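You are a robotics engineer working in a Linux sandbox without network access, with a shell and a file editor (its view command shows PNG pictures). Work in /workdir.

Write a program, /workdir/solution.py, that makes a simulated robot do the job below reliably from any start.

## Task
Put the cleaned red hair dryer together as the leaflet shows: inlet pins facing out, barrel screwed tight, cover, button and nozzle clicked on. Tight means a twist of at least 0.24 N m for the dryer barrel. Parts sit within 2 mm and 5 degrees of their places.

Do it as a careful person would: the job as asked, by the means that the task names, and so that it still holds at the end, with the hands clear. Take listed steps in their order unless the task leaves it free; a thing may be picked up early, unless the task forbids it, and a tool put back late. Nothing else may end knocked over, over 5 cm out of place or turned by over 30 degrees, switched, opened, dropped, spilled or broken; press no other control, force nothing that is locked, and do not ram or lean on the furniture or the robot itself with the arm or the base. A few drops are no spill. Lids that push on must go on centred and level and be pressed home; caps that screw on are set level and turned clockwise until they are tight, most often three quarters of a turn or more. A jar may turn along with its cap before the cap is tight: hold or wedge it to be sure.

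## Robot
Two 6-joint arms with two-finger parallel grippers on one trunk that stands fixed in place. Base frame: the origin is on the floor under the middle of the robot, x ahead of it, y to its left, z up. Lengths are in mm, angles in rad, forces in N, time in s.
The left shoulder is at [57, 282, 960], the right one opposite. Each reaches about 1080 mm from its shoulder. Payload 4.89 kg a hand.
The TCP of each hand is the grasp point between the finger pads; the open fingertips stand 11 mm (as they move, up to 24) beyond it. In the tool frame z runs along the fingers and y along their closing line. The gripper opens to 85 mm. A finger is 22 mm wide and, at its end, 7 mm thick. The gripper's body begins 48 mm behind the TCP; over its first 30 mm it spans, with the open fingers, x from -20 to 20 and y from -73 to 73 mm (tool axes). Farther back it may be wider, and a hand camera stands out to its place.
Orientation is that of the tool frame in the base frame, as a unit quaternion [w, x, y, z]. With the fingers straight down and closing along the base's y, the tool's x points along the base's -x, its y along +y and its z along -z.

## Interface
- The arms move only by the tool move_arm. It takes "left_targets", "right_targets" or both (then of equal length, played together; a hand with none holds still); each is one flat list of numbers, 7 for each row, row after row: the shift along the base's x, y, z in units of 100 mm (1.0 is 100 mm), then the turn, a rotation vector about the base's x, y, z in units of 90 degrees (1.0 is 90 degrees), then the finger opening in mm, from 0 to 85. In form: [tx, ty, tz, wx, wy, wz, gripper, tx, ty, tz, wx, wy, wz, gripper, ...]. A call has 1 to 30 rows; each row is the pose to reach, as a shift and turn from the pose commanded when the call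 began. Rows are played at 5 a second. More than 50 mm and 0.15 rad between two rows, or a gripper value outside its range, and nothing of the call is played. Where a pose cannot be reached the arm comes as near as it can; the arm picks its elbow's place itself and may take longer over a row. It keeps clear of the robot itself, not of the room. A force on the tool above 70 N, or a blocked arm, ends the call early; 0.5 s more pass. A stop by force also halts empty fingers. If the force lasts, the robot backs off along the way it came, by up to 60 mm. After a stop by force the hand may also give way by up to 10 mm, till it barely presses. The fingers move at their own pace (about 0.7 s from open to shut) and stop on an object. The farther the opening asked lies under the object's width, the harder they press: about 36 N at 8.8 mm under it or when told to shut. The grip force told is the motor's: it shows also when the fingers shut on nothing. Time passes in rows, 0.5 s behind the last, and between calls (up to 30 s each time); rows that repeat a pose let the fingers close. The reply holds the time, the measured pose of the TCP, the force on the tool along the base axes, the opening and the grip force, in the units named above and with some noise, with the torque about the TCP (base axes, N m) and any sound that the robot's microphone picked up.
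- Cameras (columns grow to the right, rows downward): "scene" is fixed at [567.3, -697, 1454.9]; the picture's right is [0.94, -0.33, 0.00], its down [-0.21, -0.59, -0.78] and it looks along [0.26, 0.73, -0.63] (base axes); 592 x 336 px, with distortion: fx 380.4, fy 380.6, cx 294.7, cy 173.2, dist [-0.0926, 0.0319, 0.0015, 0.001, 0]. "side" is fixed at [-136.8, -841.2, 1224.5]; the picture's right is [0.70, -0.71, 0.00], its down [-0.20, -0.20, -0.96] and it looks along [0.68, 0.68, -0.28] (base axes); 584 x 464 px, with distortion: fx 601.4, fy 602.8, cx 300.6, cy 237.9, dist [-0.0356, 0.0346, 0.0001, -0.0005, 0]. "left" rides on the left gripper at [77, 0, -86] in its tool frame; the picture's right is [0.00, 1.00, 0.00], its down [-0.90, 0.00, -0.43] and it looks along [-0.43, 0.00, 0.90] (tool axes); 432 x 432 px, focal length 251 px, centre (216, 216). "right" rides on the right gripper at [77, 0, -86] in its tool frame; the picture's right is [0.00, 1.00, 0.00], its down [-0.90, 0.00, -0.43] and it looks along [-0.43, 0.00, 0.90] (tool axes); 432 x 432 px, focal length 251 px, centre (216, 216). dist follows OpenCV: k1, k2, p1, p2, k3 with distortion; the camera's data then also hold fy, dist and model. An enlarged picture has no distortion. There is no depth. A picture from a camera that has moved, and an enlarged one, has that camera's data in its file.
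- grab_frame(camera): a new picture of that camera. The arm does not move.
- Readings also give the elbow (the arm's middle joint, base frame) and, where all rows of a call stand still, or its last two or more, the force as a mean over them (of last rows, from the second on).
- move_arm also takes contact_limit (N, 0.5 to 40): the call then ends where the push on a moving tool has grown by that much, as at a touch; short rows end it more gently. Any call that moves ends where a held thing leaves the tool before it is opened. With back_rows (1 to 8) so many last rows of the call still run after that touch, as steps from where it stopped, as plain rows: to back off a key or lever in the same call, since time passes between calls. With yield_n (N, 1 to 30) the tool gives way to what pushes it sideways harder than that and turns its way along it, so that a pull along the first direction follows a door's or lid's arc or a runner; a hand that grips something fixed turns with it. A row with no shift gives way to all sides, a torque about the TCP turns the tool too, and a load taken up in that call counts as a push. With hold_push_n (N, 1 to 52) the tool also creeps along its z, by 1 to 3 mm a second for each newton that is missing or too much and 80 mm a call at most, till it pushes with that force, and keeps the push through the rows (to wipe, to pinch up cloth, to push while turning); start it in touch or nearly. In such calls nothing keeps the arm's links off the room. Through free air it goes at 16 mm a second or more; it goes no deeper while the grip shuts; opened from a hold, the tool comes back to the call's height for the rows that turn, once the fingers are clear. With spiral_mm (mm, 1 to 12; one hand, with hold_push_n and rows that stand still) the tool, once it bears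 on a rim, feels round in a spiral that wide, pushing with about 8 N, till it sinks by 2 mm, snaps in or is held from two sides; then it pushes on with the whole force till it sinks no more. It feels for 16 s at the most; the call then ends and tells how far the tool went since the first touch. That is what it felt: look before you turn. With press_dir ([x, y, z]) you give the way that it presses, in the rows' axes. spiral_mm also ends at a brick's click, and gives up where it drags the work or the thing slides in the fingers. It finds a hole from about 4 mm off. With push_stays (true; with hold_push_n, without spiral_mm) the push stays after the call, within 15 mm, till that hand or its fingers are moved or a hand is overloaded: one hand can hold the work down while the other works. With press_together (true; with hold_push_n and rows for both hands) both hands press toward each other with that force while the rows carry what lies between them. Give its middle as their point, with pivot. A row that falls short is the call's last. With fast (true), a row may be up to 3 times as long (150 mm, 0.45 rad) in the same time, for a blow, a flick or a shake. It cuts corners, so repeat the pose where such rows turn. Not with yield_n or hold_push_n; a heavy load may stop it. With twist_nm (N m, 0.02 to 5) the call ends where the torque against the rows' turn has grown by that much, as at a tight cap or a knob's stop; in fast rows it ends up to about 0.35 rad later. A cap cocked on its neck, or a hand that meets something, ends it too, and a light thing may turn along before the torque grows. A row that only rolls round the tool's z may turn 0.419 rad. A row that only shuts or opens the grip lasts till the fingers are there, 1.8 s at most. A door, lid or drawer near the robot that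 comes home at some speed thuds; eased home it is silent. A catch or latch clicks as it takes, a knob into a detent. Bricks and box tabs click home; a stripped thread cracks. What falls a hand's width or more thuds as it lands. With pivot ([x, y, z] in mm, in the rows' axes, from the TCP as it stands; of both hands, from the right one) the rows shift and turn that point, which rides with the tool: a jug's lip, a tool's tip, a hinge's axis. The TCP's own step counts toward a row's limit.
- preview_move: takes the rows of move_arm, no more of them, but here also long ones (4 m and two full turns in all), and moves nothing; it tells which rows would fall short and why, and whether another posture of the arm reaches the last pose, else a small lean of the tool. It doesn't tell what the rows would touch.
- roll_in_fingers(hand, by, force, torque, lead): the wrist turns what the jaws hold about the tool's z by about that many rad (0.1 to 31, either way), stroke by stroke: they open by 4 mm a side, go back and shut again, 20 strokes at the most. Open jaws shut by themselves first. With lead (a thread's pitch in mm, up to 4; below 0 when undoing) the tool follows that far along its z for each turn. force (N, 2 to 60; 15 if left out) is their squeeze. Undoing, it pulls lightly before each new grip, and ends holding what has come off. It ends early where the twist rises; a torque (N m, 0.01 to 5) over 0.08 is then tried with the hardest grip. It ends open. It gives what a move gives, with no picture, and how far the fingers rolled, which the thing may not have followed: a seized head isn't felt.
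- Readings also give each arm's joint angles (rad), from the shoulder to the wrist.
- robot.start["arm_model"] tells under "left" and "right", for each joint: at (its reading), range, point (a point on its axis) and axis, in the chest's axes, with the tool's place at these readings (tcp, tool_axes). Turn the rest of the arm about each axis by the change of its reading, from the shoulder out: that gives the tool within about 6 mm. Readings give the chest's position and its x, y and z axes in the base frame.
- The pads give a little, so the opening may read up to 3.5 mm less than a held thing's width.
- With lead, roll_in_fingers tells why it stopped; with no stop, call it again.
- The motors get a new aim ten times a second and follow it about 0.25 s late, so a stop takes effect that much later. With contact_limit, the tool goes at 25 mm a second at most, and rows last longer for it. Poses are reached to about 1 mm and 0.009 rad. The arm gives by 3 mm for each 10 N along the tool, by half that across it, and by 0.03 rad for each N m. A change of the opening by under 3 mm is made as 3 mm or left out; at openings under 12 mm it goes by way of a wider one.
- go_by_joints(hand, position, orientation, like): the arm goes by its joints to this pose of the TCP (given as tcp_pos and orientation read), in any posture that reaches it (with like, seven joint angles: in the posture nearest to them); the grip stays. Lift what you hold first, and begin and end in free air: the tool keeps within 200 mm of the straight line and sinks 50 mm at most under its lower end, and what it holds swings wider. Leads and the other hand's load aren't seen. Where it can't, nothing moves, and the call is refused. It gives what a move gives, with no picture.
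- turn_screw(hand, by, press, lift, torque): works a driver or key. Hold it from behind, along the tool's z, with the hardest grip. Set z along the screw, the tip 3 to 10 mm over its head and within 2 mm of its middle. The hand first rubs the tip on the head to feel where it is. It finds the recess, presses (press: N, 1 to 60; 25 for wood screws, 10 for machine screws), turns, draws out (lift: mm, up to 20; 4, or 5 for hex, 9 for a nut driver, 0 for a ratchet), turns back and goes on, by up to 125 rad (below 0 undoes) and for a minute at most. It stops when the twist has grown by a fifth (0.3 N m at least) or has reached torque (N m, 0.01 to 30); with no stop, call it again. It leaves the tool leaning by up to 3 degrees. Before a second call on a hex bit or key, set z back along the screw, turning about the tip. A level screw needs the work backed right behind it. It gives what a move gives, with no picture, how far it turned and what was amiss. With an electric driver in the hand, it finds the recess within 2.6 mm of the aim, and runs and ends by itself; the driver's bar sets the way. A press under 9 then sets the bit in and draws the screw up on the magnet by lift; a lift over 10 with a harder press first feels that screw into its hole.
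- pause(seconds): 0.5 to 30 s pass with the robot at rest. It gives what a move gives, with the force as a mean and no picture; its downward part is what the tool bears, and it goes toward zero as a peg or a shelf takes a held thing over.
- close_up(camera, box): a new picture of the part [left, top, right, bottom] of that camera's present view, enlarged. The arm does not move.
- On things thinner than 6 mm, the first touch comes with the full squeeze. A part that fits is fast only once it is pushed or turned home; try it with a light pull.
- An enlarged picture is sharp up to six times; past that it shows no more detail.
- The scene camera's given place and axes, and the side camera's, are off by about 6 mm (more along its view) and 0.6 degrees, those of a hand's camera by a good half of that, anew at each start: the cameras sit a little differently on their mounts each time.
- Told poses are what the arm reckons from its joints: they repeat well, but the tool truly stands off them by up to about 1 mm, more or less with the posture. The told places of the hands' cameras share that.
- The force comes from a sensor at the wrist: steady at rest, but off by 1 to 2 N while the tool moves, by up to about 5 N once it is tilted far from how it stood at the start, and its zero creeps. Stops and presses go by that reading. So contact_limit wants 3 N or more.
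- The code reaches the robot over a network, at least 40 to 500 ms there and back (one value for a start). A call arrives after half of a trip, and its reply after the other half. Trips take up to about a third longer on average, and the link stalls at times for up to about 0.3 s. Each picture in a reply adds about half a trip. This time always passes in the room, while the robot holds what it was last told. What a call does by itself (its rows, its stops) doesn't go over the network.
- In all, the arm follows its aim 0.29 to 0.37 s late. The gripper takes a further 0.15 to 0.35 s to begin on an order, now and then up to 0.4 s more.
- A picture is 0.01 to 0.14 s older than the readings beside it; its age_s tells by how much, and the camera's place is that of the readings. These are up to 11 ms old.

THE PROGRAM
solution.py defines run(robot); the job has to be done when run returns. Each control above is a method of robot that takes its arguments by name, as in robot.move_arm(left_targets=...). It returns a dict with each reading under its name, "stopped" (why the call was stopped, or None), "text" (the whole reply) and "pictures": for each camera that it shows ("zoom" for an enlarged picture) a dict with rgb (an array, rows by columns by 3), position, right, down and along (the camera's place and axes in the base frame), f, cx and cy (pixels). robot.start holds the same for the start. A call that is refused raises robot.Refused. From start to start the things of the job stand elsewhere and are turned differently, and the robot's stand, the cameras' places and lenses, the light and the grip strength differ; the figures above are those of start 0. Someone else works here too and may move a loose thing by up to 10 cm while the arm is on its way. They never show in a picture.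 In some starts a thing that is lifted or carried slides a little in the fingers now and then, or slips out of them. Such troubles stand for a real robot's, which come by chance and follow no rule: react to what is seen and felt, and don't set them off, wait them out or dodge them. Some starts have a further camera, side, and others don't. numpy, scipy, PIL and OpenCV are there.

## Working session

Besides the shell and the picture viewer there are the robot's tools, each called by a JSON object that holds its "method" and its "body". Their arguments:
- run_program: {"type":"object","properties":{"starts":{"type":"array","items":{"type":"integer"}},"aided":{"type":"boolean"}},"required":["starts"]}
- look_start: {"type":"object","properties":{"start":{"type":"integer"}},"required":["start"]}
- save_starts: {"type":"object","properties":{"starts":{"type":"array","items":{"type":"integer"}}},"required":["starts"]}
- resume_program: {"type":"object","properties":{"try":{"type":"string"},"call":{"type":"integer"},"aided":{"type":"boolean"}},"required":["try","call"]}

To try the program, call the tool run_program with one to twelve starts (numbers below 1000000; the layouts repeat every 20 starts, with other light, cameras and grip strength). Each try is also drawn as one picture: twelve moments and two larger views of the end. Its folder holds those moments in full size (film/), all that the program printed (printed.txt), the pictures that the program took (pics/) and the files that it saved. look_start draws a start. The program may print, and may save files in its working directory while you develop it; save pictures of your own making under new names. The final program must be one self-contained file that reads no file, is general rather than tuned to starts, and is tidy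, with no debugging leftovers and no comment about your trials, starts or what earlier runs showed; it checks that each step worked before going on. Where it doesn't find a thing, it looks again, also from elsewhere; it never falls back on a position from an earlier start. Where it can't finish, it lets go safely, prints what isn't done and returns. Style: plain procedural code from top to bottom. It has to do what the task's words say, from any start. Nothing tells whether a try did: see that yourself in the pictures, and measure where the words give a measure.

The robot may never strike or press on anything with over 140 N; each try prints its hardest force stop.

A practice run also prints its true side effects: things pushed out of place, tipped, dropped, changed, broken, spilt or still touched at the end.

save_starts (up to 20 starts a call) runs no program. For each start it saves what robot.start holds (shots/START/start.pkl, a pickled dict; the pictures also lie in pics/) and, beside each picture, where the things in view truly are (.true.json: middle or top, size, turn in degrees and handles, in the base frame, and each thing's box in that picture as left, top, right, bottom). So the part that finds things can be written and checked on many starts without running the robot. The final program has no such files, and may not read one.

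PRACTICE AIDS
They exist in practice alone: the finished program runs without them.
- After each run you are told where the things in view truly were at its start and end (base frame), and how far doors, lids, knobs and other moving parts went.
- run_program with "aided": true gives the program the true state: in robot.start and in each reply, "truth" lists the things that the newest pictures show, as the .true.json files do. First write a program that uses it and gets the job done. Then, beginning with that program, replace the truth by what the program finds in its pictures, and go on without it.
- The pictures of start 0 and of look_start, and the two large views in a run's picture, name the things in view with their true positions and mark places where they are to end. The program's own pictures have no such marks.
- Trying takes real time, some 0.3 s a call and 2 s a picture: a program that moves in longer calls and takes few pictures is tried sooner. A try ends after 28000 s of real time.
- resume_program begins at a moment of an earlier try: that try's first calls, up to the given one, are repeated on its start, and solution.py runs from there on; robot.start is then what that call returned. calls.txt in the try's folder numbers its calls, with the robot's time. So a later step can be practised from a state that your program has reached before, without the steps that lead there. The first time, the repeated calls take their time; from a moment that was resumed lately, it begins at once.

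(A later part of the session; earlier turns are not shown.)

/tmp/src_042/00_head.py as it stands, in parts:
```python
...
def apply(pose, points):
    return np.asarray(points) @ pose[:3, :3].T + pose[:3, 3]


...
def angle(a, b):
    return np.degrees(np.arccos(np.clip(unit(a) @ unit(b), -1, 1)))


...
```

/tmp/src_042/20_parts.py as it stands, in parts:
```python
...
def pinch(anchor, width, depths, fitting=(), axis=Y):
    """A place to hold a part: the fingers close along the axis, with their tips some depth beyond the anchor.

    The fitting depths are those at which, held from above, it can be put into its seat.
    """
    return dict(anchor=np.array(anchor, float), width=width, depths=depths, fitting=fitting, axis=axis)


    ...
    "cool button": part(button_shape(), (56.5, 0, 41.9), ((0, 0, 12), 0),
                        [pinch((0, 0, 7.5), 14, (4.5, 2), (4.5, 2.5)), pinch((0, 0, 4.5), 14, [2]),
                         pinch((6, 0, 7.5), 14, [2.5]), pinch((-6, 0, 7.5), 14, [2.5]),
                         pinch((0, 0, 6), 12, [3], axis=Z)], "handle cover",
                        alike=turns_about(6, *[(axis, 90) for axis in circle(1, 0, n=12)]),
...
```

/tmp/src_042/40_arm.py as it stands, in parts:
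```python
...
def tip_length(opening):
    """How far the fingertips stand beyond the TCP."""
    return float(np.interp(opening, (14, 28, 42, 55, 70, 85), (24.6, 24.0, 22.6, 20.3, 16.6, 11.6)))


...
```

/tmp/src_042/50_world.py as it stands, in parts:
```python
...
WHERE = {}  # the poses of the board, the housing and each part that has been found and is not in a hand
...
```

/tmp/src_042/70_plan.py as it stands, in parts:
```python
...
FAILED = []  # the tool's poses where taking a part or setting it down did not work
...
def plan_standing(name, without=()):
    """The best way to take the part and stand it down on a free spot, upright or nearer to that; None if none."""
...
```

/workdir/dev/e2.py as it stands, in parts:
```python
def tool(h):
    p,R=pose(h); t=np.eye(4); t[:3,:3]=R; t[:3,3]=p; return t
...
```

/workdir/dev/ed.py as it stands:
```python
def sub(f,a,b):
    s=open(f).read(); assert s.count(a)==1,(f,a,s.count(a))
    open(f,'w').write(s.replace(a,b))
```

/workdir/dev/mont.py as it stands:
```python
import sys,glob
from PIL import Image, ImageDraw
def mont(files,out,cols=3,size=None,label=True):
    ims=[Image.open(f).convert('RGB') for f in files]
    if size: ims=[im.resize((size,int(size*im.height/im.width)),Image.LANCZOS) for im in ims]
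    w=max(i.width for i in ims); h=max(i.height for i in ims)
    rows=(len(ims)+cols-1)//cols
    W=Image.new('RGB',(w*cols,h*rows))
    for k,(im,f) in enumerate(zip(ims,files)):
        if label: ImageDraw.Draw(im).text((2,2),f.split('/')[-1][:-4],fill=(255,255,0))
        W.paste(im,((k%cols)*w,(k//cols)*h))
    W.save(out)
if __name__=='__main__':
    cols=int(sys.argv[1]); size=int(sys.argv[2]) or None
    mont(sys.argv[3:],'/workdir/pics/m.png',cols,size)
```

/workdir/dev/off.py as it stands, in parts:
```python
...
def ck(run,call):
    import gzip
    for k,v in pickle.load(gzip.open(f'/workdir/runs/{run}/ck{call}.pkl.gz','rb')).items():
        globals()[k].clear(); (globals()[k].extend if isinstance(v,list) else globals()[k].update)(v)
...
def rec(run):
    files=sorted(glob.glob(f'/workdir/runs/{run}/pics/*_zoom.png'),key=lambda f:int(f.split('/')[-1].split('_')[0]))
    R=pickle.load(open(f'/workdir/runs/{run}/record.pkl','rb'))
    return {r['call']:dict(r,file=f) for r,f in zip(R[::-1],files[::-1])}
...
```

```bash
cd /workdir
grep -n 'left the tool\|did not close\|== cool\|== lint' runs/042_start347/log.txt | cut -c1-150; echo; awk '/== cool button/{f=1} /== lint filter/{f=0} f' runs/042_start347/log.txt | cut -c1-175 | head -130
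```

```text
28: 63   112     ! move_arm stopped in row 4 (right hand): the held thing left the tool; the commanded pose is now the measured one heard None
29:the right arm was stopped: stopped in row 4 (right hand): the held thing left the tool; the commanded pose is now the measured one
79:198   361 == cool button
90:215   408     ! move_arm stopped in row 21 (right hand): the held thing left the tool; the commanded pose is now the measured one heard thud
91:the right arm was stopped: stopped in row 21 (right hand): the held thing left the tool; the commanded pose is now the measured one
95:249   438 == cool button
105:268   492 == cool button
114:the fingers did not close on the cool button
117:317   566 == cool button
126:331   612     ! move_arm stopped in row 3 (left hand): the held thing left the tool; the commanded pose is now the measured one heard None
127:the left arm was stopped: stopped in row 3 (left hand): the held thing left the tool; the commanded pose is now the measured one
131:364   641 == cool button
140:378   689     ! move_arm stopped in row 3 (left hand): the held thing left the tool; the commanded pose is now the measured one heard None
141:the fingers did not close on the cool button
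145:412   722 == cool button
154:425   764     ! move_arm stopped in row 3 (left hand): the held thing left the tool; the commanded pose is now the measured one heard None
155:the fingers did not close on the cool button
158:459   794 == cool button
171:481   860 == cool button
184:506   918 == lint filter
336:843  1716     ! move_arm stopped in row 2 (left hand): the held thing left the tool; the commanded pose is now the measured one heard None
337:the left arm was stopped: stopped in row 2 (left hand): the held thing left the tool; the commanded pose is now the measured one

198   361 == cool button
203   372  pose cool button [ 798.3 -364.3  745.9] z[-0.26 -0.97  0.01] y169.0 0.62
203   372  sign [-0.26 -0.97  0.01] 0.061
205   377  pose cool button [ 798.3 -364.4  745.9] z[-0.26 -0.96  0.02] y174.6 0.61
205   377  sign [ 0.26  0.96 -0.02] 0.029
205   377  sign [-0.26 -0.96  0.02] 0.076
205   377  take cool button right w 14 open 28 tool [ 800.2 -354.3  768.6] z[-0.15 -0.64 -0.75] y-106.9 rest 20 cost 8.4
209   394   take sees [ 795.2 -375.8  746. ] z[ 0.28  0.96 -0.03] y-5.5 0.56
211   398   feel 4.0 short 0.1  F [-0.8  1.5  1.1]
213   402  stand down
214   402   held [ 1.1 -0.3 35.6] z[-0.85  0.01 -0.53] y-18.5 moved [-1.3 -0.3  3.9] 7.8 sure 0.45 w 12.4
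215   408     ! move_arm stopped in row 21 (right hand): the held thing left the tool; the commanded pose is now the measured one heard thud
the right arm was stopped: stopped in row 21 (right hand): the held thing left the tool; the commanded pose is now the measured one
215   408 empty right True 6.0
217   412 survey 1
249   438 search cool button [618.3 110.9 743.5] z[-0.02 -0.02  1.  ] y1.6 0.62 
249   438 == cool button
254   456  pose cool button [618.8 110.5 741.4] z[0. 0. 1.] y-3.4 0.71
254   456  sign [0. 0. 1.] 0.322
254   456  take cool button left w 14 open 28 tool [629.8 107.9 768.5] z[-0.49  0.12 -0.87] y166.6 rest 120 cost 15.5
257   469   take sees [618.1 110.7 752.8] z[ 0.  0. -1.] y177.2 0.67
259   473   feel 4.0 short -0.4  F [1.4 0.5 0.9]
261   477  stand down
262   477   held [ 2.  -0.  18.3] z[-0.52 -0.    0.85] y-11.5 moved [-0.2 -0.  -0.1] 1.5 sure 0.57 w 13.9
265   484   held [ 2.3  0.1 18.1] z[-0.51 -0.    0.86] y-11.5 moved [ 0.3  0.1 -0.3] 0.7 sure 0.59 w 13.9
266   488   feel 4.0 short 3.2 [-134.67   36.68   12.47] F [-0.1 -0.2  2.4]
268   492 == cool button
273   501  pose cool button [823.2 203.6 759.2] z[0.62 0.78 0.  ] y118.0 0.61
273   501  sign [0.62 0.78 0.  ] 0.059
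275   507  pose cool button [830.1 212.8 759.9] z[-0.63 -0.78 -0.02] y103.1 0.69
275   507  sign [0.63 0.78 0.02] 0.095
275   507  sign [-0.63 -0.78 -0.02] 0.016
275   507  take cool button right w 14 open 28 tool [815.2 200.2 784.3] z[ 0.42  0.33 -0.84] y-124.3 rest 20 cost 8.5
279   524   take sees [829.3 213.1 759. ] z[-0.65 -0.76 -0.03] y100.5 0.58
281   528   feel 4.0 short -0.3  F [-0.7 -0.5  0.2]
the fingers did not close on the cool button
283   532 empty right False 27.6
285   537 survey 3
317   566 == cool button
322   584  pose cool button [832.  213.6 759.3] z[-0.58 -0.82  0.02] y-50.5 0.65
322   584  sign [-0.58 -0.82  0.02] 0.019
324   590  pose cool button [832.1 213.5 759.3] z[-0.59 -0.81  0.02] y-60.6 0.7
324   590  sign [ 0.59  0.81 -0.02] 0.079
324   590  sign [-0.59 -0.81  0.02] 0.02
324   590  take cool button left w 14 open 28 tool [820.6 199.4 784.7] z[ 0.31  0.37 -0.87] y55.2 rest 20 cost 8.5
327   600   take sees [832.  213.7 759.4] z[-0.59 -0.8   0.02] y-60.8 0.5
329   605   feel 4.0 short -0.2  F [-0.2 -1.   2.5]
331   612     ! move_arm stopped in row 3 (left hand): the held thing left the tool; the commanded pose is now the measured one heard None
the left arm was stopped: stopped in row 3 (left hand): the held thing left the tool; the commanded pose is now the measured one
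331   612 empty left True 4.8
333   616 survey 4
364   641 search cool button [831.9 214.9 760.8] z[-0.51 -0.86 -0.04] y64.0 0.48 
364   641 == cool button
369   660  pose cool button [832.4 215.8 759.6] z[-0.53 -0.85 -0.01] y141.7 0.7
369   660  sign [-0.53 -0.85 -0.01] 0.018
372   670  pose cool button [832.5 215.6 759.7] z[-0.55 -0.83  0.  ] y-34.4 0.68
372   670  sign [ 0.55  0.83 -0.  ] 0.09
372   670  sign [-0.55 -0.83  0.  ] 0.017
372   670  take cool button left w 14 open 28 tool [820.5 201.3 784.7] z[ 0.34  0.38 -0.86] y59.4 rest 20 cost 8.6
375   682   take sees [832.7 215.7 759.6] z[-0.54 -0.84  0.  ] y-33.8 0.52
377   686   feel 4.0 short -0.1  F [-0.3 -1.5  3.2]
378   689     ! move_arm stopped in row 3 (left hand): the held thing left the tool; the commanded pose is now the measured one heard None
the fingers did not close on the cool button
379   691 empty left False 27.6
381   695 survey 5
412   722 search cool button [838.  213.6 760.7] z[-0.71 -0.7  -0.08] y42.2 0.52 
412   722 == cool button
417   741  pose cool button [838.5 213.7 759.7] z[-0.71 -0.71 -0.03] y-27.1 0.67
417   741  sign [0.71 0.71 0.03] 0.06
419   749  pose cool button [830.6 205.8 759.3] z[0.72 0.7  0.02] y150.5 0.63
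419   749  sign [-0.72 -0.7  -0.02] 0.02
419   749  sign [0.72 0.7  0.02] 0.094
419   749  take cool button left w 14 open 28 tool [826.4 204.8 785.9] z[ 0.31  0.2  -0.93] y-134.2 rest 20 cost 8.7
422   758   take sees [838.6 213.5 759.5] z[-0.72 -0.7  -0.02] y-29.5 0.62
424   762   feel 4.0 short -0.0  F [-0.9 -0.2  1.5]
425   764     ! move_arm stopped in row 3 (left hand): the held thing left the tool; the commanded pose is now the measured one heard None
the fingers did not close on the cool button
426   766 empty left False 28.1
428   770 survey 6
459   794 == cool button
464   812  pose cool button [837.7 215.6 759.5] z[-0.72 -0.7   0.02] y-51.9 0.67
464   812  sign [-0.72 -0.7   0.02] 0.014
467   822  pose cool button [837.8 215.5 759.6] z[-0.73 -0.69  0.02] y-54.1 0.7
467   822  sign [ 0.73  0.69 -0.02] 0.076
467   822  sign [-0.73 -0.69  0.02] 0.014
467   822  take cool button left w 14 open 28 tool [823.1 199.9 782.8] z[ 0.43  0.46 -0.77] y40.8 rest 20 cost 8.6
470   833   take sees [837.9 215.7 759.7] z[-0.73 -0.69  0.01] y-53.2 0.57
472   837   feel 4.0 short -0.3  F [-1.7 -0.8  2.3]
474   842  stand down
475   842   held [ 4.3  0.2 29.6] z[-0.84  0.01 -0.54] y161.5 moved [ 2.   0.2 -1.5] 7.7 sure 0.46 w 12.4
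478   852   held [ 4.7  0.1 29. ] z[-0.84  0.02 -0.54] y161.5 moved [ 0.4 -0.1 -0.6] 0.2 sure 0.56 w 12.4
479   856   feel 4.0 short 2.5 [ 221.01 -108.22   -9.14] F [-1.6 -0.4  2.7]
481   860 == cool button
486   874  pose cool button [ 682.7 -146.9  738.5] z[0. 0. 1.] y-12.9 0.71
486   874  sign [0. 0. 1.] 0.016
486   874  take cool button left w 14 open 28 tool [ 682.7 -146.9  766.1] z[-0. -0. -1.] y147.1 rest None cost 0.1
490   889   take sees [ 683.7 -147.5  739.7] z[-0.  0.  1.] y-11.8 0.6
492   894   feel 4.0 short -0.3  F [ 0.2 -0.6  2.4]
496   902  held [ 0.6  0.  26. ] z[ 0.02  0.   -1.  ] y159.8 moved [ 0.4  0.  -1.3] 0.8 sure 0.52 w 13.7
497   902  measure_base sees handle cover [790.8 -28.  782.8] z[ 0. -0.  1.] y-90.1 True 0.54
499   907  feel 4.0 short 5.8 [57.47  0.55 44.72] F [ 0.2 -0.8  2.6]
500   909     ! move_arm  heard snap
500   909  feel 40 short 13.0 [57.22  1.   41.92] F [-6.4  2.6 27.3]
505   917   feel 4.0 short 5.9  F [-0.6 -0.4  1.9]
506   918  touch 0 excess 0.95
```

```bash
cd /workdir && cat > /tmp/t3.py <<'E'
import glob,re
for f in sorted(glob.glob('/workdir/runs/0[234]*/log.txt')):
    run=f.split('/')[-2]
    if int(run[:3])<27: continue
    L=open(f).read().split('\n')
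    for i,l in enumerate(L):
        if 'take cool button' in l and 'rest None' not in l:
            out=[]
            for m in L[i+1:i+14]:
                if '==' in m or 'survey' in m: break
                if 'take sees' in m: out.append('sees z'+m.split('z[')[1].split(']')[0]+' h'+m.split('[')[1].split(']')[0].split()[2])
                if ' held [' in m: out.append('w'+m.split(' w ')[-1]+' mv'+m.split('moved ')[1].split(' sure')[0].replace('  ',' '))
                if 'left the tool' in m and '!' in m: out.append('LOST')
                if m and not m.strip()[0].isdigit() and 'left the tool' not in m: out.append(m[:30].upper())
            z=l.split('z[')[1].split(']')[0].split()[2]
            print(run,l.split()[0],'w',l.split(' w ')[1].split()[0],'tz',z,'h',l.split('tool [')[1].split(']')[0].split()[2],'rest',l.split('rest ')[1].split()[0],'|',' '.join(out))
E
python3 /tmp/t3.py | cut -c1-200; python3 dev/mont.py 4 330 runs/042_start347/o209_* runs/042_start347/o214_* runs/042_start347/o279_* runs/042_start347/o327_* runs/042_start347/o375_* runs/042_start347/o422_* runs/042_start347/o470_* runs/042_start347/o475_*
```

```text
027_start264 236 w 14 tz -0.77 h 768.4 rest 20 | sees z-0.54  0.84  0.01 h746.4 w12.7 mv[-0.7 -0.  0.3] 0.5 w12.7 mv[ 0.5 0.1 -0.4] 1.7
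027_start267 185 w 14 tz -0.84 h 770.8 rest 20 | sees z 0.27  0.96 -0.04 h746.3 w12.7 mv[-1.2 -0.  0.7] 1.7 w12.7 mv[-0.2 0.1 0.5] 0.3
027_start269 184 w 14 tz -1. h 769.3 rest 0 | sees z-0. -0.  1. h739.8 w14.0 mv[ 0.1 0. -0. ] 0.4 w14.0 mv[ 0. -0.1 -0. ] 1.2
027_start277 163 w 14 tz -1. h 768.1 rest 0 | sees z-0.  0.  1. h738.7 w14.1 mv[-0.4 -0.  0.2] 2.1 w14.1 mv[ 0.1 -0. -0. ] 0.9
028_start280 747 w 14 tz -0.49 h 762.9 rest 0 | sees z-0.89  0.47 -0.01 h746.6 w13.2 mv[ 0. -0.1 0.3] 0.5 w13.2 mv[-0.5 0.  0.6] 1.2
030_start283 971 w 14 tz -1. h 779.2 rest 0 | sees z-0. -0.  1. h751.4
030_start292 56 w 14 tz -1. h 778.2 rest 0 | sees z-0. -0.  1. h750.9
031_start304 235 w 14 tz -0.77 h 768.3 rest 20 | sees z-0.52  0.85  0.   h745.4 w12.4 mv[-0.6 0.1 0.2] 0.8 LOST
031_start307 202 w 14 tz -0.75 h 768.8 rest 20 | sees z 0.3   0.95 -0.03 h746.2 w12.5 mv[-2. -0.6 4.8] 6.4 w12.5 mv[ 0.3 0.1 -0.6] 0.7
033_start308 160 w 14 tz -0.98 h 778.9 rest 0 | sees z-0. -0.  1. h751.8 w14.1 mv[-0.3 -0.  0.1] 1.4 w14.1 mv[ 0.1 0. -0.2] 0.3
033_start309 183 w 14 tz -0.98 h 768.7 rest 0 | sees z-0. -0.  1. h739.4 w13.9 mv[ 0. -0.1 -0.4] 0.7 w13.9 mv[-0.1 0.1 0.1] 0.5
033_start310 164 w 14 tz -0.98 h 778.6 rest 0 | sees z-0. -0.  1. h751.2 w13.9 mv[-0. -0.  0.2] 0.9 w13.9 mv[ 0.1 0.1 -0.3] 1.2
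035_start317 161 w 14 tz -1. h 768.7 rest 0 | sees z-0.  0.  1. h739.3 w14.0 mv[-0.4 0.  0.5] 1.5 w14.0 mv[-0. -0.  0.1] 1.0
035_start324 219 w 14 tz -0.77 h 769.2 rest 20 | sees z-0.55  0.83  0.   h746.5 LOST THE FINGERS DID NOT CLOSE ON T
035_start324 266 w 14 tz -0.54 h 764.7 rest 0 | sees z-0.81  0.58  0.05 h746.5 w13.2 mv[0.1 0.1 0.9] 1.0 w13.2 mv[-0.6 -0.  0.8] 1.1
035_start327 160 w 14 tz -0.75 h 768.9 rest 20 | sees z 0.27  0.96 -0.02 h746.5 w13.0 mv[-1.7 0.6 4.9] 8.9 w13.0 mv[-0.1 -0.7 0. ] 0.5
038_start329 180 w 14 tz -0.94 h 768. rest 0 | sees z-0.  0.  1. h739.7 w13.7 mv[-1.8 0.  2.1] 2.5 w13.7 mv[-0.3 0.  0.6] 0.9
038_start330 164 w 14 tz -0.98 h 778.4 rest 0 | sees z-0. -0.  1. h751.1 w14.0 mv[ 0.1 0. -0.3] 1.2 w13.7 mv[-0.7 -0.1 0.4] 5.1
038_start337 160 w 14 tz -1. h 768.9 rest 0 | sees z-0. -0.  1. h739.4 w14.0 mv[ 0.3 -0.1 -0.4] 0.9 w14.0 mv[ 0.3 0.2 -0.4] 0.8
041_start344 220 w 14 tz -0.76 h 768.8 rest 20 | sees z-0.53  0.85 -0.   h746. THE FINGERS DID NOT CLOSE ON T
041_start344 268 w 14 tz -0.76 h 769.6 rest 20 | sees z-0.82  0.58 -0.   h746.5 w12.4 mv[-0.9 -0.  0.9] 0.3 w12.4 mv[1.6 0. 4.7] 21.7
042_start347 205 w 14 tz -0.75 h 768.6 rest 20 | sees z 0.28  0.96 -0.03 h746. w12.4 mv[-1.3 -0.3 3.9] 7.8 LOST
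042_start347 254 w 14 tz -0.87 h 768.5 rest 120 | sees z 0.  0. -1. h752.8 w13.9 mv[-0.2 -0. -0.1] 1.5 w13.9 mv[ 0.3 0.1 -0.3] 0.7
042_start347 275 w 14 tz -0.84 h 784.3 rest 20 | sees z-0.65 -0.76 -0.03 h759. THE FINGERS DID NOT CLOSE ON T
042_start347 324 w 14 tz -0.87 h 784.7 rest 20 | sees z-0.59 -0.8   0.02 h759.4 LOST
042_start347 372 w 14 tz -0.86 h 784.7 rest 20 | sees z-0.54 -0.84  0.   h759.6 LOST THE FINGERS DID NOT CLOSE ON T
042_start347 419 w 14 tz -0.93 h 785.9 rest 20 | sees z-0.72 -0.7  -0.02 h759.5 LOST THE FINGERS DID NOT CLOSE ON T
042_start347 467 w 14 tz -0.77 h 782.8 rest 20 | sees z-0.73 -0.69  0.01 h759.7 w12.4 mv[ 2.  0.2 -1.5] 7.7 w12.4 mv[ 0.4 -0.1 -0.6] 0.2
042_start348 161 w 14 tz -0.98 h 779.1 rest 0 | sees z-0. -0.  1. h751.8 w13.7 mv[ 0.  0. -0.2] 0.2 w13.7 mv[-0.4 0. -0. ] 4.2
042_start349 183 w 14 tz -0.94 h 768.5 rest 0 | sees z-0.  0.  1. h739.8 w13.7 mv[-0.3 -0.  0.1] 1.4 w13.7 mv[-0.2 0.  0.3] 0.2
042_start350 165 w 14 tz -0.98 h 778.9 rest 0 | sees z-0.  0.  1. h751.5 w14.0 mv[-0.4 0.  0.1] 1.2 LOST
042_start350 212 w 14 tz -0.87 h 779.3 rest 120 | sees z 0. -0. -1. h763.5 w14.0 mv[-0.8 0.  0.4] 1.0 w14.0 mv[-0.3 -0.1 0.4] 0.2
042_start350 234 w 14 tz -0.54 h 763.9 rest 0 | sees z-0.98 -0.21  0.05 h746. w13.3 mv[-0.4 -0.1 -0.2] 0.4 w13.3 mv[ 0.4 -0. -0.6] 0.1
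```

View /workdir/pics/m.png

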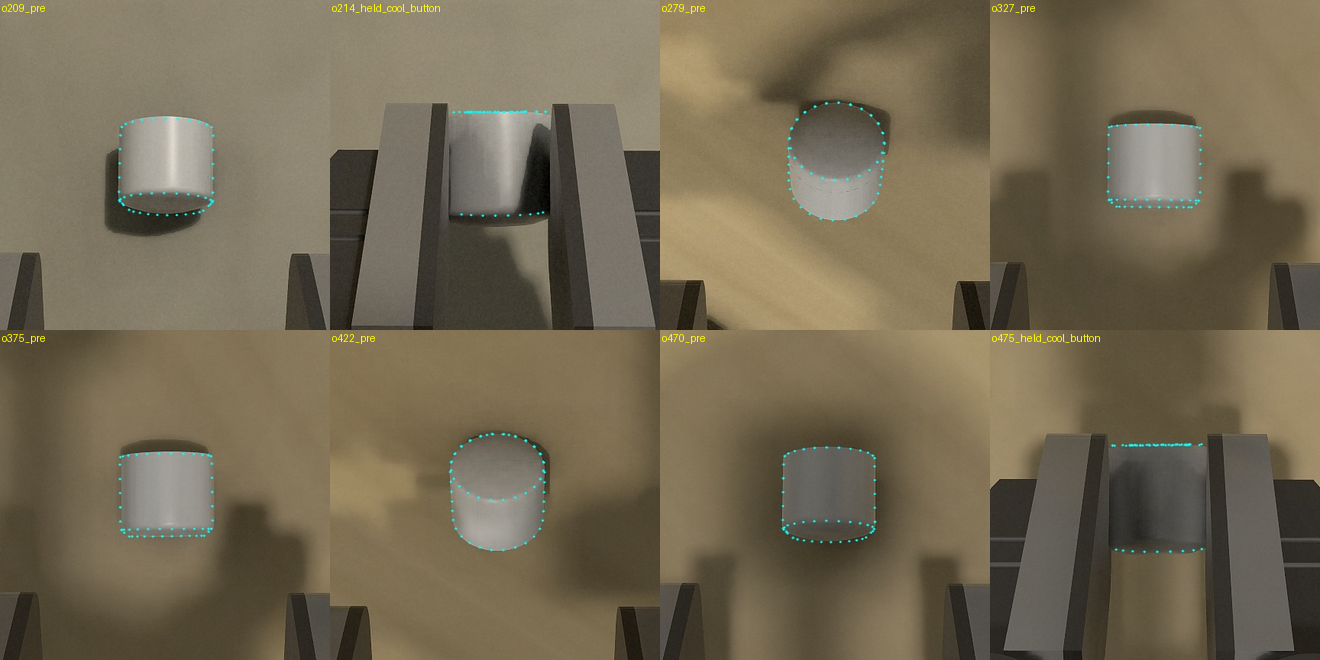

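```bash
cd /workdir && cat src/70_plan.py
```

```text
# ---------------------------------------------------------------- choosing grasps

FAILED = []  # the tool's poses where taking a part or setting it down did not work


def room_for_hand(name, grasp, width):
    """Whether the part leaves room for the hand when that holds it in this pose (given in the part's frame)."""
    points = apply(inv(grasp), MODELS[name]["skin"])
    across, beyond = np.abs(points[:, 0]), points[:, 2] - tip_length(width)
    alongside = (across < 12) & (beyond < 1) & (across + beyond < 9.6)
    boxes = gripper_boxes(width)[2:, :, None]
    inside = np.all((points > boxes[:, 0] + 0.5) & (points < boxes[:, 1] - 0.5), axis=2)
    return not inside.any() and np.all(np.abs(points[alongside, 1]) < width / 2 + 0.8)


@lru_cache(None)
def grasps(name):
    """All ways to hold the part: the tool's pose in its frame, the width, how poor the hold is, if it can be fitted."""
    is_round, found = PARTS[name]["folds"] == 0, []
    for order, p in enumerate(PARTS[name]["pinches"]):
        swings = range(0, 181 if is_round else 360, 10)
        ways = [(0, d, k, True) for k, d in enumerate(p["fitting"])]
        ways += [(swing, d, k, False) for swing in swings for k, d in enumerate(p["depths"])]
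        for swing, depth, rank, fitting in ways:
            along = apply(turn(p["axis"], swing), -Z if p["axis"][2] == 0 else X)
            pose = shift(*p["anchor"] + (depth - tip_length(p["width"])) * along)
            pose[:3, :3] = np.stack([np.cross(p["axis"], along), p["axis"], along], 1)
            if fitting or room_for_hand(name, pose, p["width"]):
                flips = (0,) if is_round and not swing else (0, 180)
                found += [dict(pose=turn(Z, yaw) @ pose @ turn(Z, flip), width=p["width"], fitting=fitting,
                               reach=tip_length(p["width"]) - depth, cost=0.6 * rank + 0.3 * min(order, 2))
                          for yaw in range(0, 360 if is_round else 1, 10) for flip in flips]
    return found


def strain(hand, tool):
    """A small cost for poses near the ends of the arm's reach or its wrist's roll; None if out of reach."""
    arm = posture(hand, tool)
    return arm and abs(arm["roll"]) / 250 + max(0, arm["span"] - 770) / 40


def doubt(tool):
    """A cost for a grasp that is much like one that has failed; infinite if two have."""
    count = sum(np.linalg.norm(pose[:3, 3] - tool[:3, 3]) < 12 and np.linalg.norm(rotvec_between(pose, tool)) < 0.3
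                for pose in FAILED)
    return 3 * count if count < 2 else np.inf


def best_opening(hand, tool, width, maps):
    """The opening that leaves most room on the way in to a grasp, and that room; 0 if there is none."""
    best = 0, 0
    if clearance(hand, tool, width, maps):
        for gap in (7, 4.5, 2.5):
            opening = min(85, width + 2 * gap)
            if gap > best[1]:
                room = min(clearance(hand, tool @ shift(z=-back), opening, maps) for back in (0, 12, 25, 40))
                best = max(best, (opening, min(room, gap)), key=lambda option: option[1])
    return best


def seat_poses(name):
    """The part's equal poses in its seat, centred on the part that takes it."""
    base, seat = PARTS[name]["base"], WHERE["housing"] @ PARTS[name]["seat"]
    if base in PARTS and base in ASSEMBLED:
        seat[:2, 3] = (WHERE[base] @ inv(PARTS[base]["seat"]) @ PARTS[name]["seat"])[:2, 3]
    return [seat @ turn(Z, yaw) for yaw in np.arange(0, 360, 360 / (PARTS[name]["folds"] or 24))]


def nearest_seat(name, pose):
    return min(seat_poses(name), key=lambda seat: np.linalg.norm(rotvec_between(seat, pose)))


def rise_over_seat(name):
    """How far the part has to be over its seat to be clear of what is already assembled."""
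    seat = seat_poses(name)[0]
    points = skin_of(name, seat)[::4]
    heights = relief(loose_parts())[2]
    under = np.concatenate([seat[:3, 3] + share * (points - seat[:3, 3]) for share in (1, 0.5, 0.1)])
    return max(0.0, float(heights[cells(under)].max() - points[:, 2].min()))


def guided_height(name):
    """The height over its seat below which the part is guided from the sides."""
    return max(PARTS[name]["snug"] + 1.5, rise_over_seat(name) - 2)


def in_seat(name):
    """Whether the part stands straight in its seat, or only needs pushing down."""
    off = inv(nearest_seat(name, WHERE[name])) @ WHERE[name]
    return (np.hypot(off[0, 3], off[1, 3]) < 3 and off[2, 3] < guided_height(name) + 1 and angle(off[:3, 2], Z) < 8
            and angle(off[:3, 0], X) < 12)


def choose_seat(hand, name, held, width, rise, maps):
    """Of the part's equal seats, the one that the hand gets it into best: (cost, turn about its axis), or None."""
    options = []
    for k, seat in enumerate(seat_poses(name)):
        tool = shift(z=PARTS[name]["drop"]) @ seat @ inv(held)
        costs = [strain(hand, shift(z=up) @ tool) for up in (0, rise + 20)]
        if None not in costs:
            side_on = abs(tool[:3, 0] @ WHERE["housing"][:3, 0]) * (PARTS[name]["folds"] == 0)
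            options.append((max(costs) + 0.3 * side_on, k, tool))
    return next(((cost, k) for cost, k, tool in sorted(options, key=lambda o: o[0])
                 if clearance(hand, tool, width + 10, maps) >= 4), None)


def plan_fitting(name, without=()):
    """The best hand, grasp and opening to take the part in and put it straight into its seat; None if none will do."""
    maps, loose_maps = relief([name, *without]), relief([name, *without, *ASSEMBLED])
    rise, seating, best = rise_over_seat(name), {}, None
    for grasp, hand in product([g for g in grasps(name) if g["fitting"]], HANDS):
        tool = WHERE[name] @ grasp["pose"]
        effort = strain(hand, tool)
        if effort is None or angle(tool[:3, 2], -Z) > 60:
            continue
        key = hand, (grasp["pose"][2, 3] if PARTS[name]["folds"] == 0 else id(grasp))
        if key not in seating:
            seating[key] = choose_seat(hand, name, inv(grasp["pose"]), grasp["width"], rise, loose_maps)
        if seating[key] is None or (best and grasp["cost"] + effort + seating[key][0] > best["cost"]):
            continue
        opening, room = best_opening(hand, tool, grasp["width"], maps)
        cost = grasp["cost"] + effort + seating[key][0] + doubt(tool) + 7 / max(room, 1e-3) - 1
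        if room and cost < (best["cost"] if best else np.inf):
            best = dict(cost=cost, name=name, hand=hand, grasp=grasp, approach=grasp["pose"], opening=opening,
                        rest=None)
    return best


def free_spots(hand, without):
    """Level, free places within easy reach of this hand and of the left one, which reaches all seats; best first."""
    points, heights = grid_points()[::2, ::2], height_map(without)[::2, ::2]
    floor = ground(points)
    uneven = cv2.morphologyEx(floor.astype(np.float32), cv2.MORPH_GRADIENT, np.ones((3, 3))) > 1
    level, free = (cv2.distanceTransform(mask.astype(np.uint8), cv2.DIST_L2, 3) * 2 * CELL
                   for mask in (~uneven, np.abs(heights - floor) < 1))
    merit = np.minimum(free, 100) - np.linalg.norm((points - WHERE["housing"][:3, 3])[..., :2], axis=2) / 12
    merit -= 2 * np.maximum(0, board_distance(points)[..., 0])
    for arm in (hand, "left"):
        reach = np.linalg.norm((points - shoulder(arm))[..., :2], axis=2)
        merit -= 2 * np.maximum(0, reach - 850) + np.maximum(0, 620 - reach)
    for place in [*FALLEN.values(), *(tool[:3, 3] for tool in FAILED)]:
        merit -= np.maximum(0, 120 - np.linalg.norm((points - place)[..., :2], axis=2))
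    merit[(level < 42) | (free < 45)] = -np.inf
    spots = []
    while len(spots) < 5 and merit.max() > -np.inf:
        at = np.unravel_index(merit.argmax(), merit.shape)
        spots.append(points[at] + floor[at] * Z)
        merit[np.linalg.norm(points - points[at], axis=2) < 60] = -np.inf
    return spots


def choose_spot(hand, name, held, width, rest, spots, maps, spare):
    """A pose in which the hand can stand the part down as it should rest, with some height to spare; or None."""
    resting = shift(*-apply(rest, MODELS[name]["corners"].mean(0))) @ rest
    for spot in spots:
        poses = [settled(MODELS[name], shift(*spot) @ turn(Z, yaw) @ resting) for yaw in range(0, 360, 20)]
        options = [(strain(hand, pose @ inv(held)), k) for k, pose in enumerate(poses)]
        for _, k in sorted((effort + 0.5 * poses[k][0, 2], k) for effort, k in options if effort is not None):
            tool = shift(z=1 - spare) @ poses[k] @ inv(held)
            away = [tool, tool @ shift(z=-40), shift(z=50) @ tool]
            if (clearance(hand, tool, width, maps, (name, held))
                    and all(clearance(hand, pose, width + 14, maps) >= 7 for pose in away)):
                return poses[k]
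    return None


def rests_from(name, grasp):
    """The ways the part may be stood down from this grasp, each with a cost: upright, nearer to that, or as it lies."""
    up = WHERE[name][2, :3]
    tilt, options = angle(up, Z), [(0, np.eye(4))]
    for stop, sign in product(PARTS[name]["stops"], (1, -1)):
        rest = turn(grasp["pose"][:3, 1], sign * stop)
        if stop < tilt - 40 and angle(rest[:3, 2], Z) > 10:
            options.append((4 + stop / 12, rest))
    return options + [(16, align(up, Z))] * int(tilt > 45)


def plan_standing(name, without=()):
    """The best way to take the part and stand it down on a free spot, upright or nearer to that; None if none."""
    maps, spots = relief([name, *without]), {hand: free_spots(hand, [name, *without]) for hand in HANDS}
    options, places, best = [], {}, None
    for grasp, skew in product(grasps(name), (0, 6, -6) if PARTS[name]["folds"] else (0,)):
        approach = grasp["pose"] @ about(grasp["reach"] * Z, turn(X, skew)) if skew else grasp["pose"]
        tool = WHERE[name] @ approach
        if tool[2, 2] < -0.4 and abs(tool[2, 1]) < 0.5:
            for cost, rest in rests_from(name, grasp):
                leans = np.degrees(np.arccos(np.clip([-tool[2, 2], -(rest @ grasp["pose"])[2, 2]], -1, 1)))
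                if leans[1] < 78:
                    cost += grasp["cost"] + leans @ leans / 1500 + 3 * abs(tool[2, 1]) + abs(skew) / 4
                    options.append((cost, grasp, approach, rest))
    for (cost, grasp, approach, rest), hand in product(sorted(options, key=lambda o: o[0]), HANDS):
        tool = WHERE[name] @ approach
        effort = strain(hand, tool)
        if effort is None or (best and cost + effort > best["cost"]):
            continue
        opening, room = best_opening(hand, tool, grasp["width"], maps)
        cost += effort + doubt(tool) + 7 / max(room, 1e-3) - 1
        if room and cost < (best["cost"] if best else np.inf):
            key = hand, *(rest @ grasp["pose"])[2].round(2), grasp["width"], rest[2, 2]
            if key not in places:
                places[key] = choose_spot(hand, name, inv(grasp["pose"]), grasp["width"], rest, spots[hand], maps, 0.7)
            if places[key] is not None:
                best = dict(cost=cost, name=name, hand=hand, grasp=grasp, approach=approach, opening=opening, rest=rest)
    return best


def drag_ways(name, maps):
    """The shifts by which the part can slide over the ground to more room or into better reach, the best first."""
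    points, middle, heights = skin_of(name)[::6] + 2.5 * Z, middle_of(name), height_map([name])
    options = []
    for way in np.vstack([circle(length, 0, n=16) for length in (30, 60, 90)]):
        caught = [np.mean(points[:, 2] < heights[cells(points + share * way)]) for share in np.linspace(0, 1, 10)]
        if max(caught) <= caught[0] and board_distance(middle + way).max() < max(80, board_distance(middle).max()):
            reach = min(np.linalg.norm((middle + way - shoulder(hand))[:2]) for hand in HANDS)
            options.append((np.linalg.norm(way) / 15 + max(0, reach - 850) / 8 - margin_of(points + way, maps), way))
    return [way for _, way in sorted(options, key=lambda option: option[0])]


def plan_dragging(name):
    """A way to drag the part, with shut fingers on its top, to where it can be taken: hand, start and end; or None."""
    pose, skin, maps = WHERE[name], skin_of(name), relief([name])
    top = skin[np.argmax(skin[:, 2] - 0.5 * np.linalg.norm((skin - middle_of(name))[:, :2], axis=1))]
    tools = [(hand, shift(*top) @ turn(Z, yaw) @ turn(Y, -lean) @ DOWN @ shift(z=-tip_length(0)))
             for lean, yaw, hand in product((0, 15, 30), range(-90, 91, 30), HANDS)]
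    first = None
    for way in drag_ways(name, maps)[:12]:
        path = [shift(*share * way) @ shift(z=up) for share in (0, 0.33, 0.67, 1) for up in (0, 30)]
        plan = next(((hand, tool, shift(*way) @ tool) for hand, tool in tools if not doubt(shift(*way) @ tool)
                     and all(clearance(hand, step @ tool, 0, maps, height=-3) >= 4 for step in path)), None)
        WHERE[name] = settled(MODELS[name], shift(*way) @ pose)
        helps = plan and plan_standing(name)
        WHERE[name], first = pose, first or plan
        if helps:
            return plan
    return first


def plan_next(name, may_fit):
    """The next move toward fitting the part: fitting it, standing it up, or clearing away a part that is in the way."""
    on_dryer = [other for other in loose_parts() if other != name and over_housing(skin_of(other), -3).any()]
    for plan in filter(None, map(plan_standing, on_dryer)):
        return plan
    middles = {n: middle_of(n) for n in loose_parts()}
    places = middles.pop(name), seat_poses(name)[0][:3, 3]
    distance = {n: min(np.linalg.norm((middle - place)[:2]) for place in places) for n, middle in middles.items()}
    neighbours = sorted((n for n in distance if distance[n] < 150), key=distance.get)
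    for planner in (plan_fitting, plan_standing) if may_fit else (plan_standing,):
        plan = planner(name)
        if plan is None and neighbours and planner(name, neighbours):
            blocking = list(neighbours)
            for other in neighbours[::-1]:
                if planner(name, [n for n in blocking if n != other]):
                    blocking.remove(other)
            plan = next(filter(None, map(plan_standing, blocking)), None)
        if plan:
            return plan
    return None
```

```bash
cd /workdir; for d in /tmp/src_0*; do echo $d; grep -c 'pinch((6, 0' $d/20_parts.py; done; cat src/60_motion.py | sed -n 1,175p
```

```text
/tmp/src_027
1
/tmp/src_030
1
/tmp/src_033
1
/tmp/src_038
1
/tmp/src_039
1
/tmp/src_041
1
/tmp/src_042
1

# ---------------------------------------------------------------- moving and looking

LINK = dict(robot=None, reading={}, heard=[])
AIM = {}  # the pose that each hand was last told to take
OPENING = {}  # the opening that each hand was last told to have


class Trouble(Exception):
    """A step did not go as planned; the caller looks again and tries anew."""


def act(control, **arguments):
    robot = LINK["robot"]
    try:
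        reply = getattr(robot, control)(**arguments)
    except robot.Refused as refusal:
        raise Trouble(f"{control} was refused: {refusal}") from refusal
    LINK["reading"].update(reply)
    LINK["heard"].append(str(reply.get("heard")))
    return reply


def reading(hand, what):
    return np.array(LINK["reading"][f"{hand}_{what}"], float)


def tool_pose(hand):
    pose = shift(*reading(hand, "tcp_pos"))
    pose[:3, :3] = Rotation.from_quat(np.roll(reading(hand, "orientation"), -1)).as_matrix()
    return pose


def play(hand, poses, opening=None, **options):
    """Plays up to 30 poses as one call, and keeps track of where the hand is aimed."""
    start = AIM[hand]
    opening = OPENING[hand] = OPENING[hand] if opening is None else float(np.clip(opening, 0, 85))
    rows = [[*(pose - start)[:3, 3] / 100, *rotvec_between(start, pose) / (np.pi / 2), opening] for pose in poses]
    reply = act("move_arm", **{f"{hand}_targets": [float(v) for row in rows for v in row]}, **options)
    now = tool_pose(hand)
    strayed = (np.linalg.norm(now[:3, 3] - poses[-1][:3, 3]) > 2.5
               or np.linalg.norm(rotvec_between(now, poses[-1])) > 0.02)
    if reply["stopped"] or "hold_push_n" in options:
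        AIM[hand] = now
    elif np.linalg.norm(reading(hand, "ft_force")) > 7:  # the arm gives way, but keeps its aim
        AIM[hand] = poses[-1]
    else:
        AIM[hand] = now if strayed else between(poses[-1], now, 0.25)
    return reply


def follow(hand, poses, opening=None, **options):
    """Plays any number of poses through free air."""
    for k in range(0, len(poses), 28):
        reply = play(hand, poses[k:k + 28], opening, **options)
        if reply["stopped"]:
            raise Trouble(f"the {hand} arm was stopped: {reply['stopped']}")
    if np.linalg.norm(tool_pose(hand)[:3, 3] - poses[-1][:3, 3]) > 8:
        raise Trouble(f"the {hand} arm fell short of its goal")


def line(start, end, step):
    count = int(np.clip(np.linalg.norm(end[:3, 3] - start[:3, 3]) / step + 1, 1, 28))
    count = max(count, int(np.linalg.norm(rotvec_between(start, end)) / 0.1) + 1)
    return [between(start, end, k / count) for k in range(1, count + 1)]


def set_fingers(hand, opening):
    return play(hand, [AIM[hand]] * 3, opening)


def travel(hand, goal, opening=None):
    """Takes the hand and what it holds to the goal, clear of everything; the fingers take the opening on the way."""
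    other = other_hand(hand)
    if np.linalg.norm(AIM[other][:3, 3] - parked(other)[:3, 3]) > 30 and not np.allclose(goal, parked(hand)):
        travel(other, parked(other))
    width, maps = float(reading(hand, "width")), relief()
    openings = width, width if opening is None else opening
    way = find_way(hand, AIM[hand], goal, openings, maps, HELD.get(hand))
    if way is None:
        raise Trouble(f"the {hand} arm has no clear way")
    rise, across, descent = way
    if rise and openings[1] > width + 3:
        follow(hand, rise)
    else:
        across = rise + across
    if not descent or clearance(hand, goal, max(openings), over_loose_parts(maps), HELD.get(hand), 10):
        follow(hand, across + descent, opening)
    else:
        follow(hand, across + across[-1:] * (3 - len(across)), opening)
        follow(hand, descent, contact_limit=10)


def photograph(hand, box):
    """An enlarged picture of a box of the hand camera's view, with the fingers noted as hiding part of it."""
    picture = act("close_up", camera=hand, box=[int(v) for v in box])["pictures"]["zoom"]
    view = make_view(picture, tool_pose(hand) @ EYE[hand])
    return dict(view, tint=TINT[hand], screens=[(gripper_shape(round(float(reading(hand, "width")))), tool_pose(hand))])


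def calibrate(hand):
    """Measures how the hand's camera sits, from how it sees the open fingers."""
    pads, EYE[hand] = open_pads_shape(), CAMERA
    boxes = ((80, 170, 352, 432), (60, 245, 195, 380), (237, 245, 372, 380))
    views = [dict(photograph(hand, box), eye=CAMERA, screens=[]) for box in boxes]
    rough = [fit(pads, shift(*offset), views[:1], widths=(4, 3, 2, 1.2, 0.6), stiff=(0.02,) * 3 + (30,) * 3)
             for offset in ((0, 0, 0), (4, 0, 0), (-4, 0, 0), (0, 4, 0), (0, -4, 0))]
    pose = max(rough, key=lambda p: agreement(pads, p, views[:1]))
    pose = fit(pads, pose, views, widths=(0.8, 0.5, 0.3, 0.25, 0.2))
    if agreement(pads, pose, views, width=0.25) < 0.45:
        raise Trouble(f"the {hand} camera does not make out the fingers")
    EYE[hand] = inv(pose) @ CAMERA


def picture_of(hand, points, border=10.0):
    """A picture that just takes in the points and a border round them."""
    q = apply(inv(tool_pose(hand) @ EYE[hand]), points)
    depth = np.maximum(q[:, 2:], 20)
    uv = 216 + 251 * q[:, :2] / depth
    size = int(np.clip(np.ptp(uv, axis=0).max() + 2 * border * 251 / depth.mean(), 72, 432))
    corner = np.clip((uv.min(0) + uv.max(0) - size) / 2, 0, 432 - size).astype(int)
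    return photograph(hand, [*corner, *(corner + size)])


def in_sight(eye, points, heights):
    """The share of the points that nothing in the height map hides from the eye."""
    rays = points[:, None] + np.arange(8, 200, 3.0)[:, None] * unit(eye - points)[:, None]
    return np.mean(np.all(rays[..., 2] > heights[cells(rays)], axis=1))


def viewpoint(hand, points, seen_from=(), without=(), facing=None, slant=40.0):
    """A tool pose that sees the points well, from another side than the rays seen_from, and its ray; or None."""
    maps, clear = over_loose_parts(relief()), height_map(without)
    middle = (points.min(0) + points.max(0)) / 2
    spread = np.linalg.norm(points - middle, axis=1).max()
    probes = points[::max(1, len(points) // 24)]
    options = []
    for yaw, pitch, row, distance in product(range(-150, 180, 20), (10, -5, -20, -35), (120, 195), range(200, 401, 40)):
        tool = turn(Z, yaw) @ turn(Y, pitch) @ DOWN
        ray = unit((tool @ CAMERA)[:3, :3] @ (0, (row - 216) / 251, 1))
        tool = placed(tool, middle - distance * ray - apply(tool, CAMERA[:3, 3]))
        if spread / distance > (0.42 if row < 150 else 0.27) or not posture(hand, tool):
            continue
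        apart = min([angle(ray, d) for d in seen_from] + [50])
        cost = (distance / 120 + abs(angle(ray, -Z) - slant) / 25 + (50 - apart) / 10
                + np.linalg.norm(rotvec_between(AIM[hand], tool)) * 0.25
                + (0 if facing is None else angle(-ray, facing) / 12))
        options.append((cost, tool, ray))
    best = None
    for cost, tool, ray in sorted(options, key=lambda o: o[0]):
        if best and cost > best[0]:
            break
        if clearance(hand, tool, 85, maps, height=17) >= 20:
            cost += 6 * (1 - in_sight(apply(tool, CAMERA[:3, 3]), probes, clear))
            if best is None or cost < best[0]:
                best = cost, tool, ray
    return best and best[1:]


def overview(hand, tool):
    """A sharp picture of all that the camera sees in front of the fingers from this pose, joined from four."""
    travel(hand, tool, 85)
    parts = [[photograph(hand, (left, top, left + 144, top + 144)) for left in (72, 216)] for top in (0, 144)]
    first, rgb = parts[0][0], np.vstack([np.hstack([view["rgb"] for view in row]) for row in parts])
    view = make_view(dict(rgb=rgb, f=first["f"], cx=first["centre"][0], cy=first["centre"][1]), first["eye"])
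    seam = slice(len(rgb) // 2 - 3, len(rgb) // 2 + 3)  # each quarter has an exposure of its own
    view["gx"][:, seam] = view["gy"][seam] = 0
    TINT[hand] = np.median(hues_and_lightness(rgb)[0], (0, 1))
    return dict(view, tint=TINT[hand], screens=first["screens"])


def over_table(y):
    return placed(turn(Y, -8) @ DOWN, (725, y, ROOM["table"] + 395))
```

```bash
cd /workdir && python3 - <<'E'
exec(open('dev/ed.py').read())
sub('src/20_parts.py','''[pinch((0, 0, 7.5), 14, (4.5, 2), (4.5, 2.5)), pinch((0, 0, 4.5), 14, [2]),
                         pinch((6, 0, 7.5), 14, [2.5]), pinch((-6, 0, 7.5), 14, [2.5]),
                         pinch((0, 0, 6), 12, [3], axis=Z)], "handle cover",''','''[pinch((0, 0, 7.5), 14, (4.5, 2), (4.5, 2.5)), pinch((0, 0, 4.5), 14, (2, 1)),
                         pinch((0, 0, 6), 12, [3], axis=Z)], "handle cover",''')
E
cat > /tmp/t4.py <<'E'
exec(open('/workdir/dev/off.py').read())
import re
name='cool button'
for run,call in [('042_start347',205),('042_start347',254),('042_start347',275),('042_start347',324),('042_start347',419),('041_start344',220),('041_start344',268),('042_start350',212),('042_start350',234),('035_start324',219),('035_start327',160),('031_start304',235)]:
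    try:
        c=max(int(f.split('ck')[-1].split('.')[0]) for f in glob.glob(f'/workdir/runs/{run}/ck*') if int(f.split('ck')[-1].split('.')[0])<call)
        ck(run,c); R=rec(run); r=R[min(k for k in R if k>call)]; WHERE.update(r['WHERE']); FAILED.clear()
    except Exception as e: print(run,e); continue
    t=time.time(); p=plan_standing(name)
    if p is None: print(run,call,None); continue
    g=p['grasp']['pose']; tip=apply(g,(0,0,tip_length(p['grasp']['width']))); tool=WHERE[name]@g
    s=angle(g[:3,2],-Z)
    print(run,call,p['hand'],'w',p['grasp']['width'],'swing',round(s),'tip r',round(np.hypot(*tip[:2]),1),'z',round(tip[2],1),'tz',round(tool[2,2],2),'rest',round(angle(p['rest'][:3,2],Z)),'cost',round(p['cost'],1),round(time.time()-t,1),flush=True)
E
python3 /tmp/t4.py
```

```text
042_start347 205 right w 14 swing 80 tip r 2.0 z 7.2 tz -0.98 rest 20 cost 9.2 2.0
042_start347 254 left w 14 swing 150 tip r 1.0 z 6.2 tz -0.87 rest 120 cost 15.5 3.0
042_start347 275 left w 14 swing 70 tip r 1.9 z 6.8 tz -0.93 rest 20 cost 8.6 2.7
042_start347 324 left w 14 swing 70 tip r 1.9 z 6.8 tz -0.94 rest 20 cost 8.6 2.3
042_start347 419 left w 14 swing 70 tip r 1.9 z 6.8 tz -0.93 rest 20 cost 8.7 3.5
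041_start344 220 right w 14 swing 70 tip r 1.9 z 6.8 tz -0.94 rest 20 cost 8.7 2.1
041_start344 268 right w 14 swing 60 tip r 1.7 z 6.5 tz -0.86 rest 20 cost 8.3 3.6
042_start350 212 right w 14 swing 150 tip r 1.0 z 6.2 tz -0.87 rest 120 cost 15.5 2.2
042_start350 234 right w 14 swing 70 tip r 1.9 z 6.8 tz -0.95 rest 20 cost 8.3 1.9
035_start324 219 right w 14 swing 60 tip r 1.7 z 6.5 tz -0.87 rest 20 cost 8.2 3.8
035_start327 160 right w 14 swing 60 tip r 1.7 z 6.5 tz -0.85 rest 20 cost 8.3 2.5
031_start304 235 right w 14 swing 70 tip r 1.9 z 6.8 tz -0.94 rest 20 cost 8.7 3.0
```

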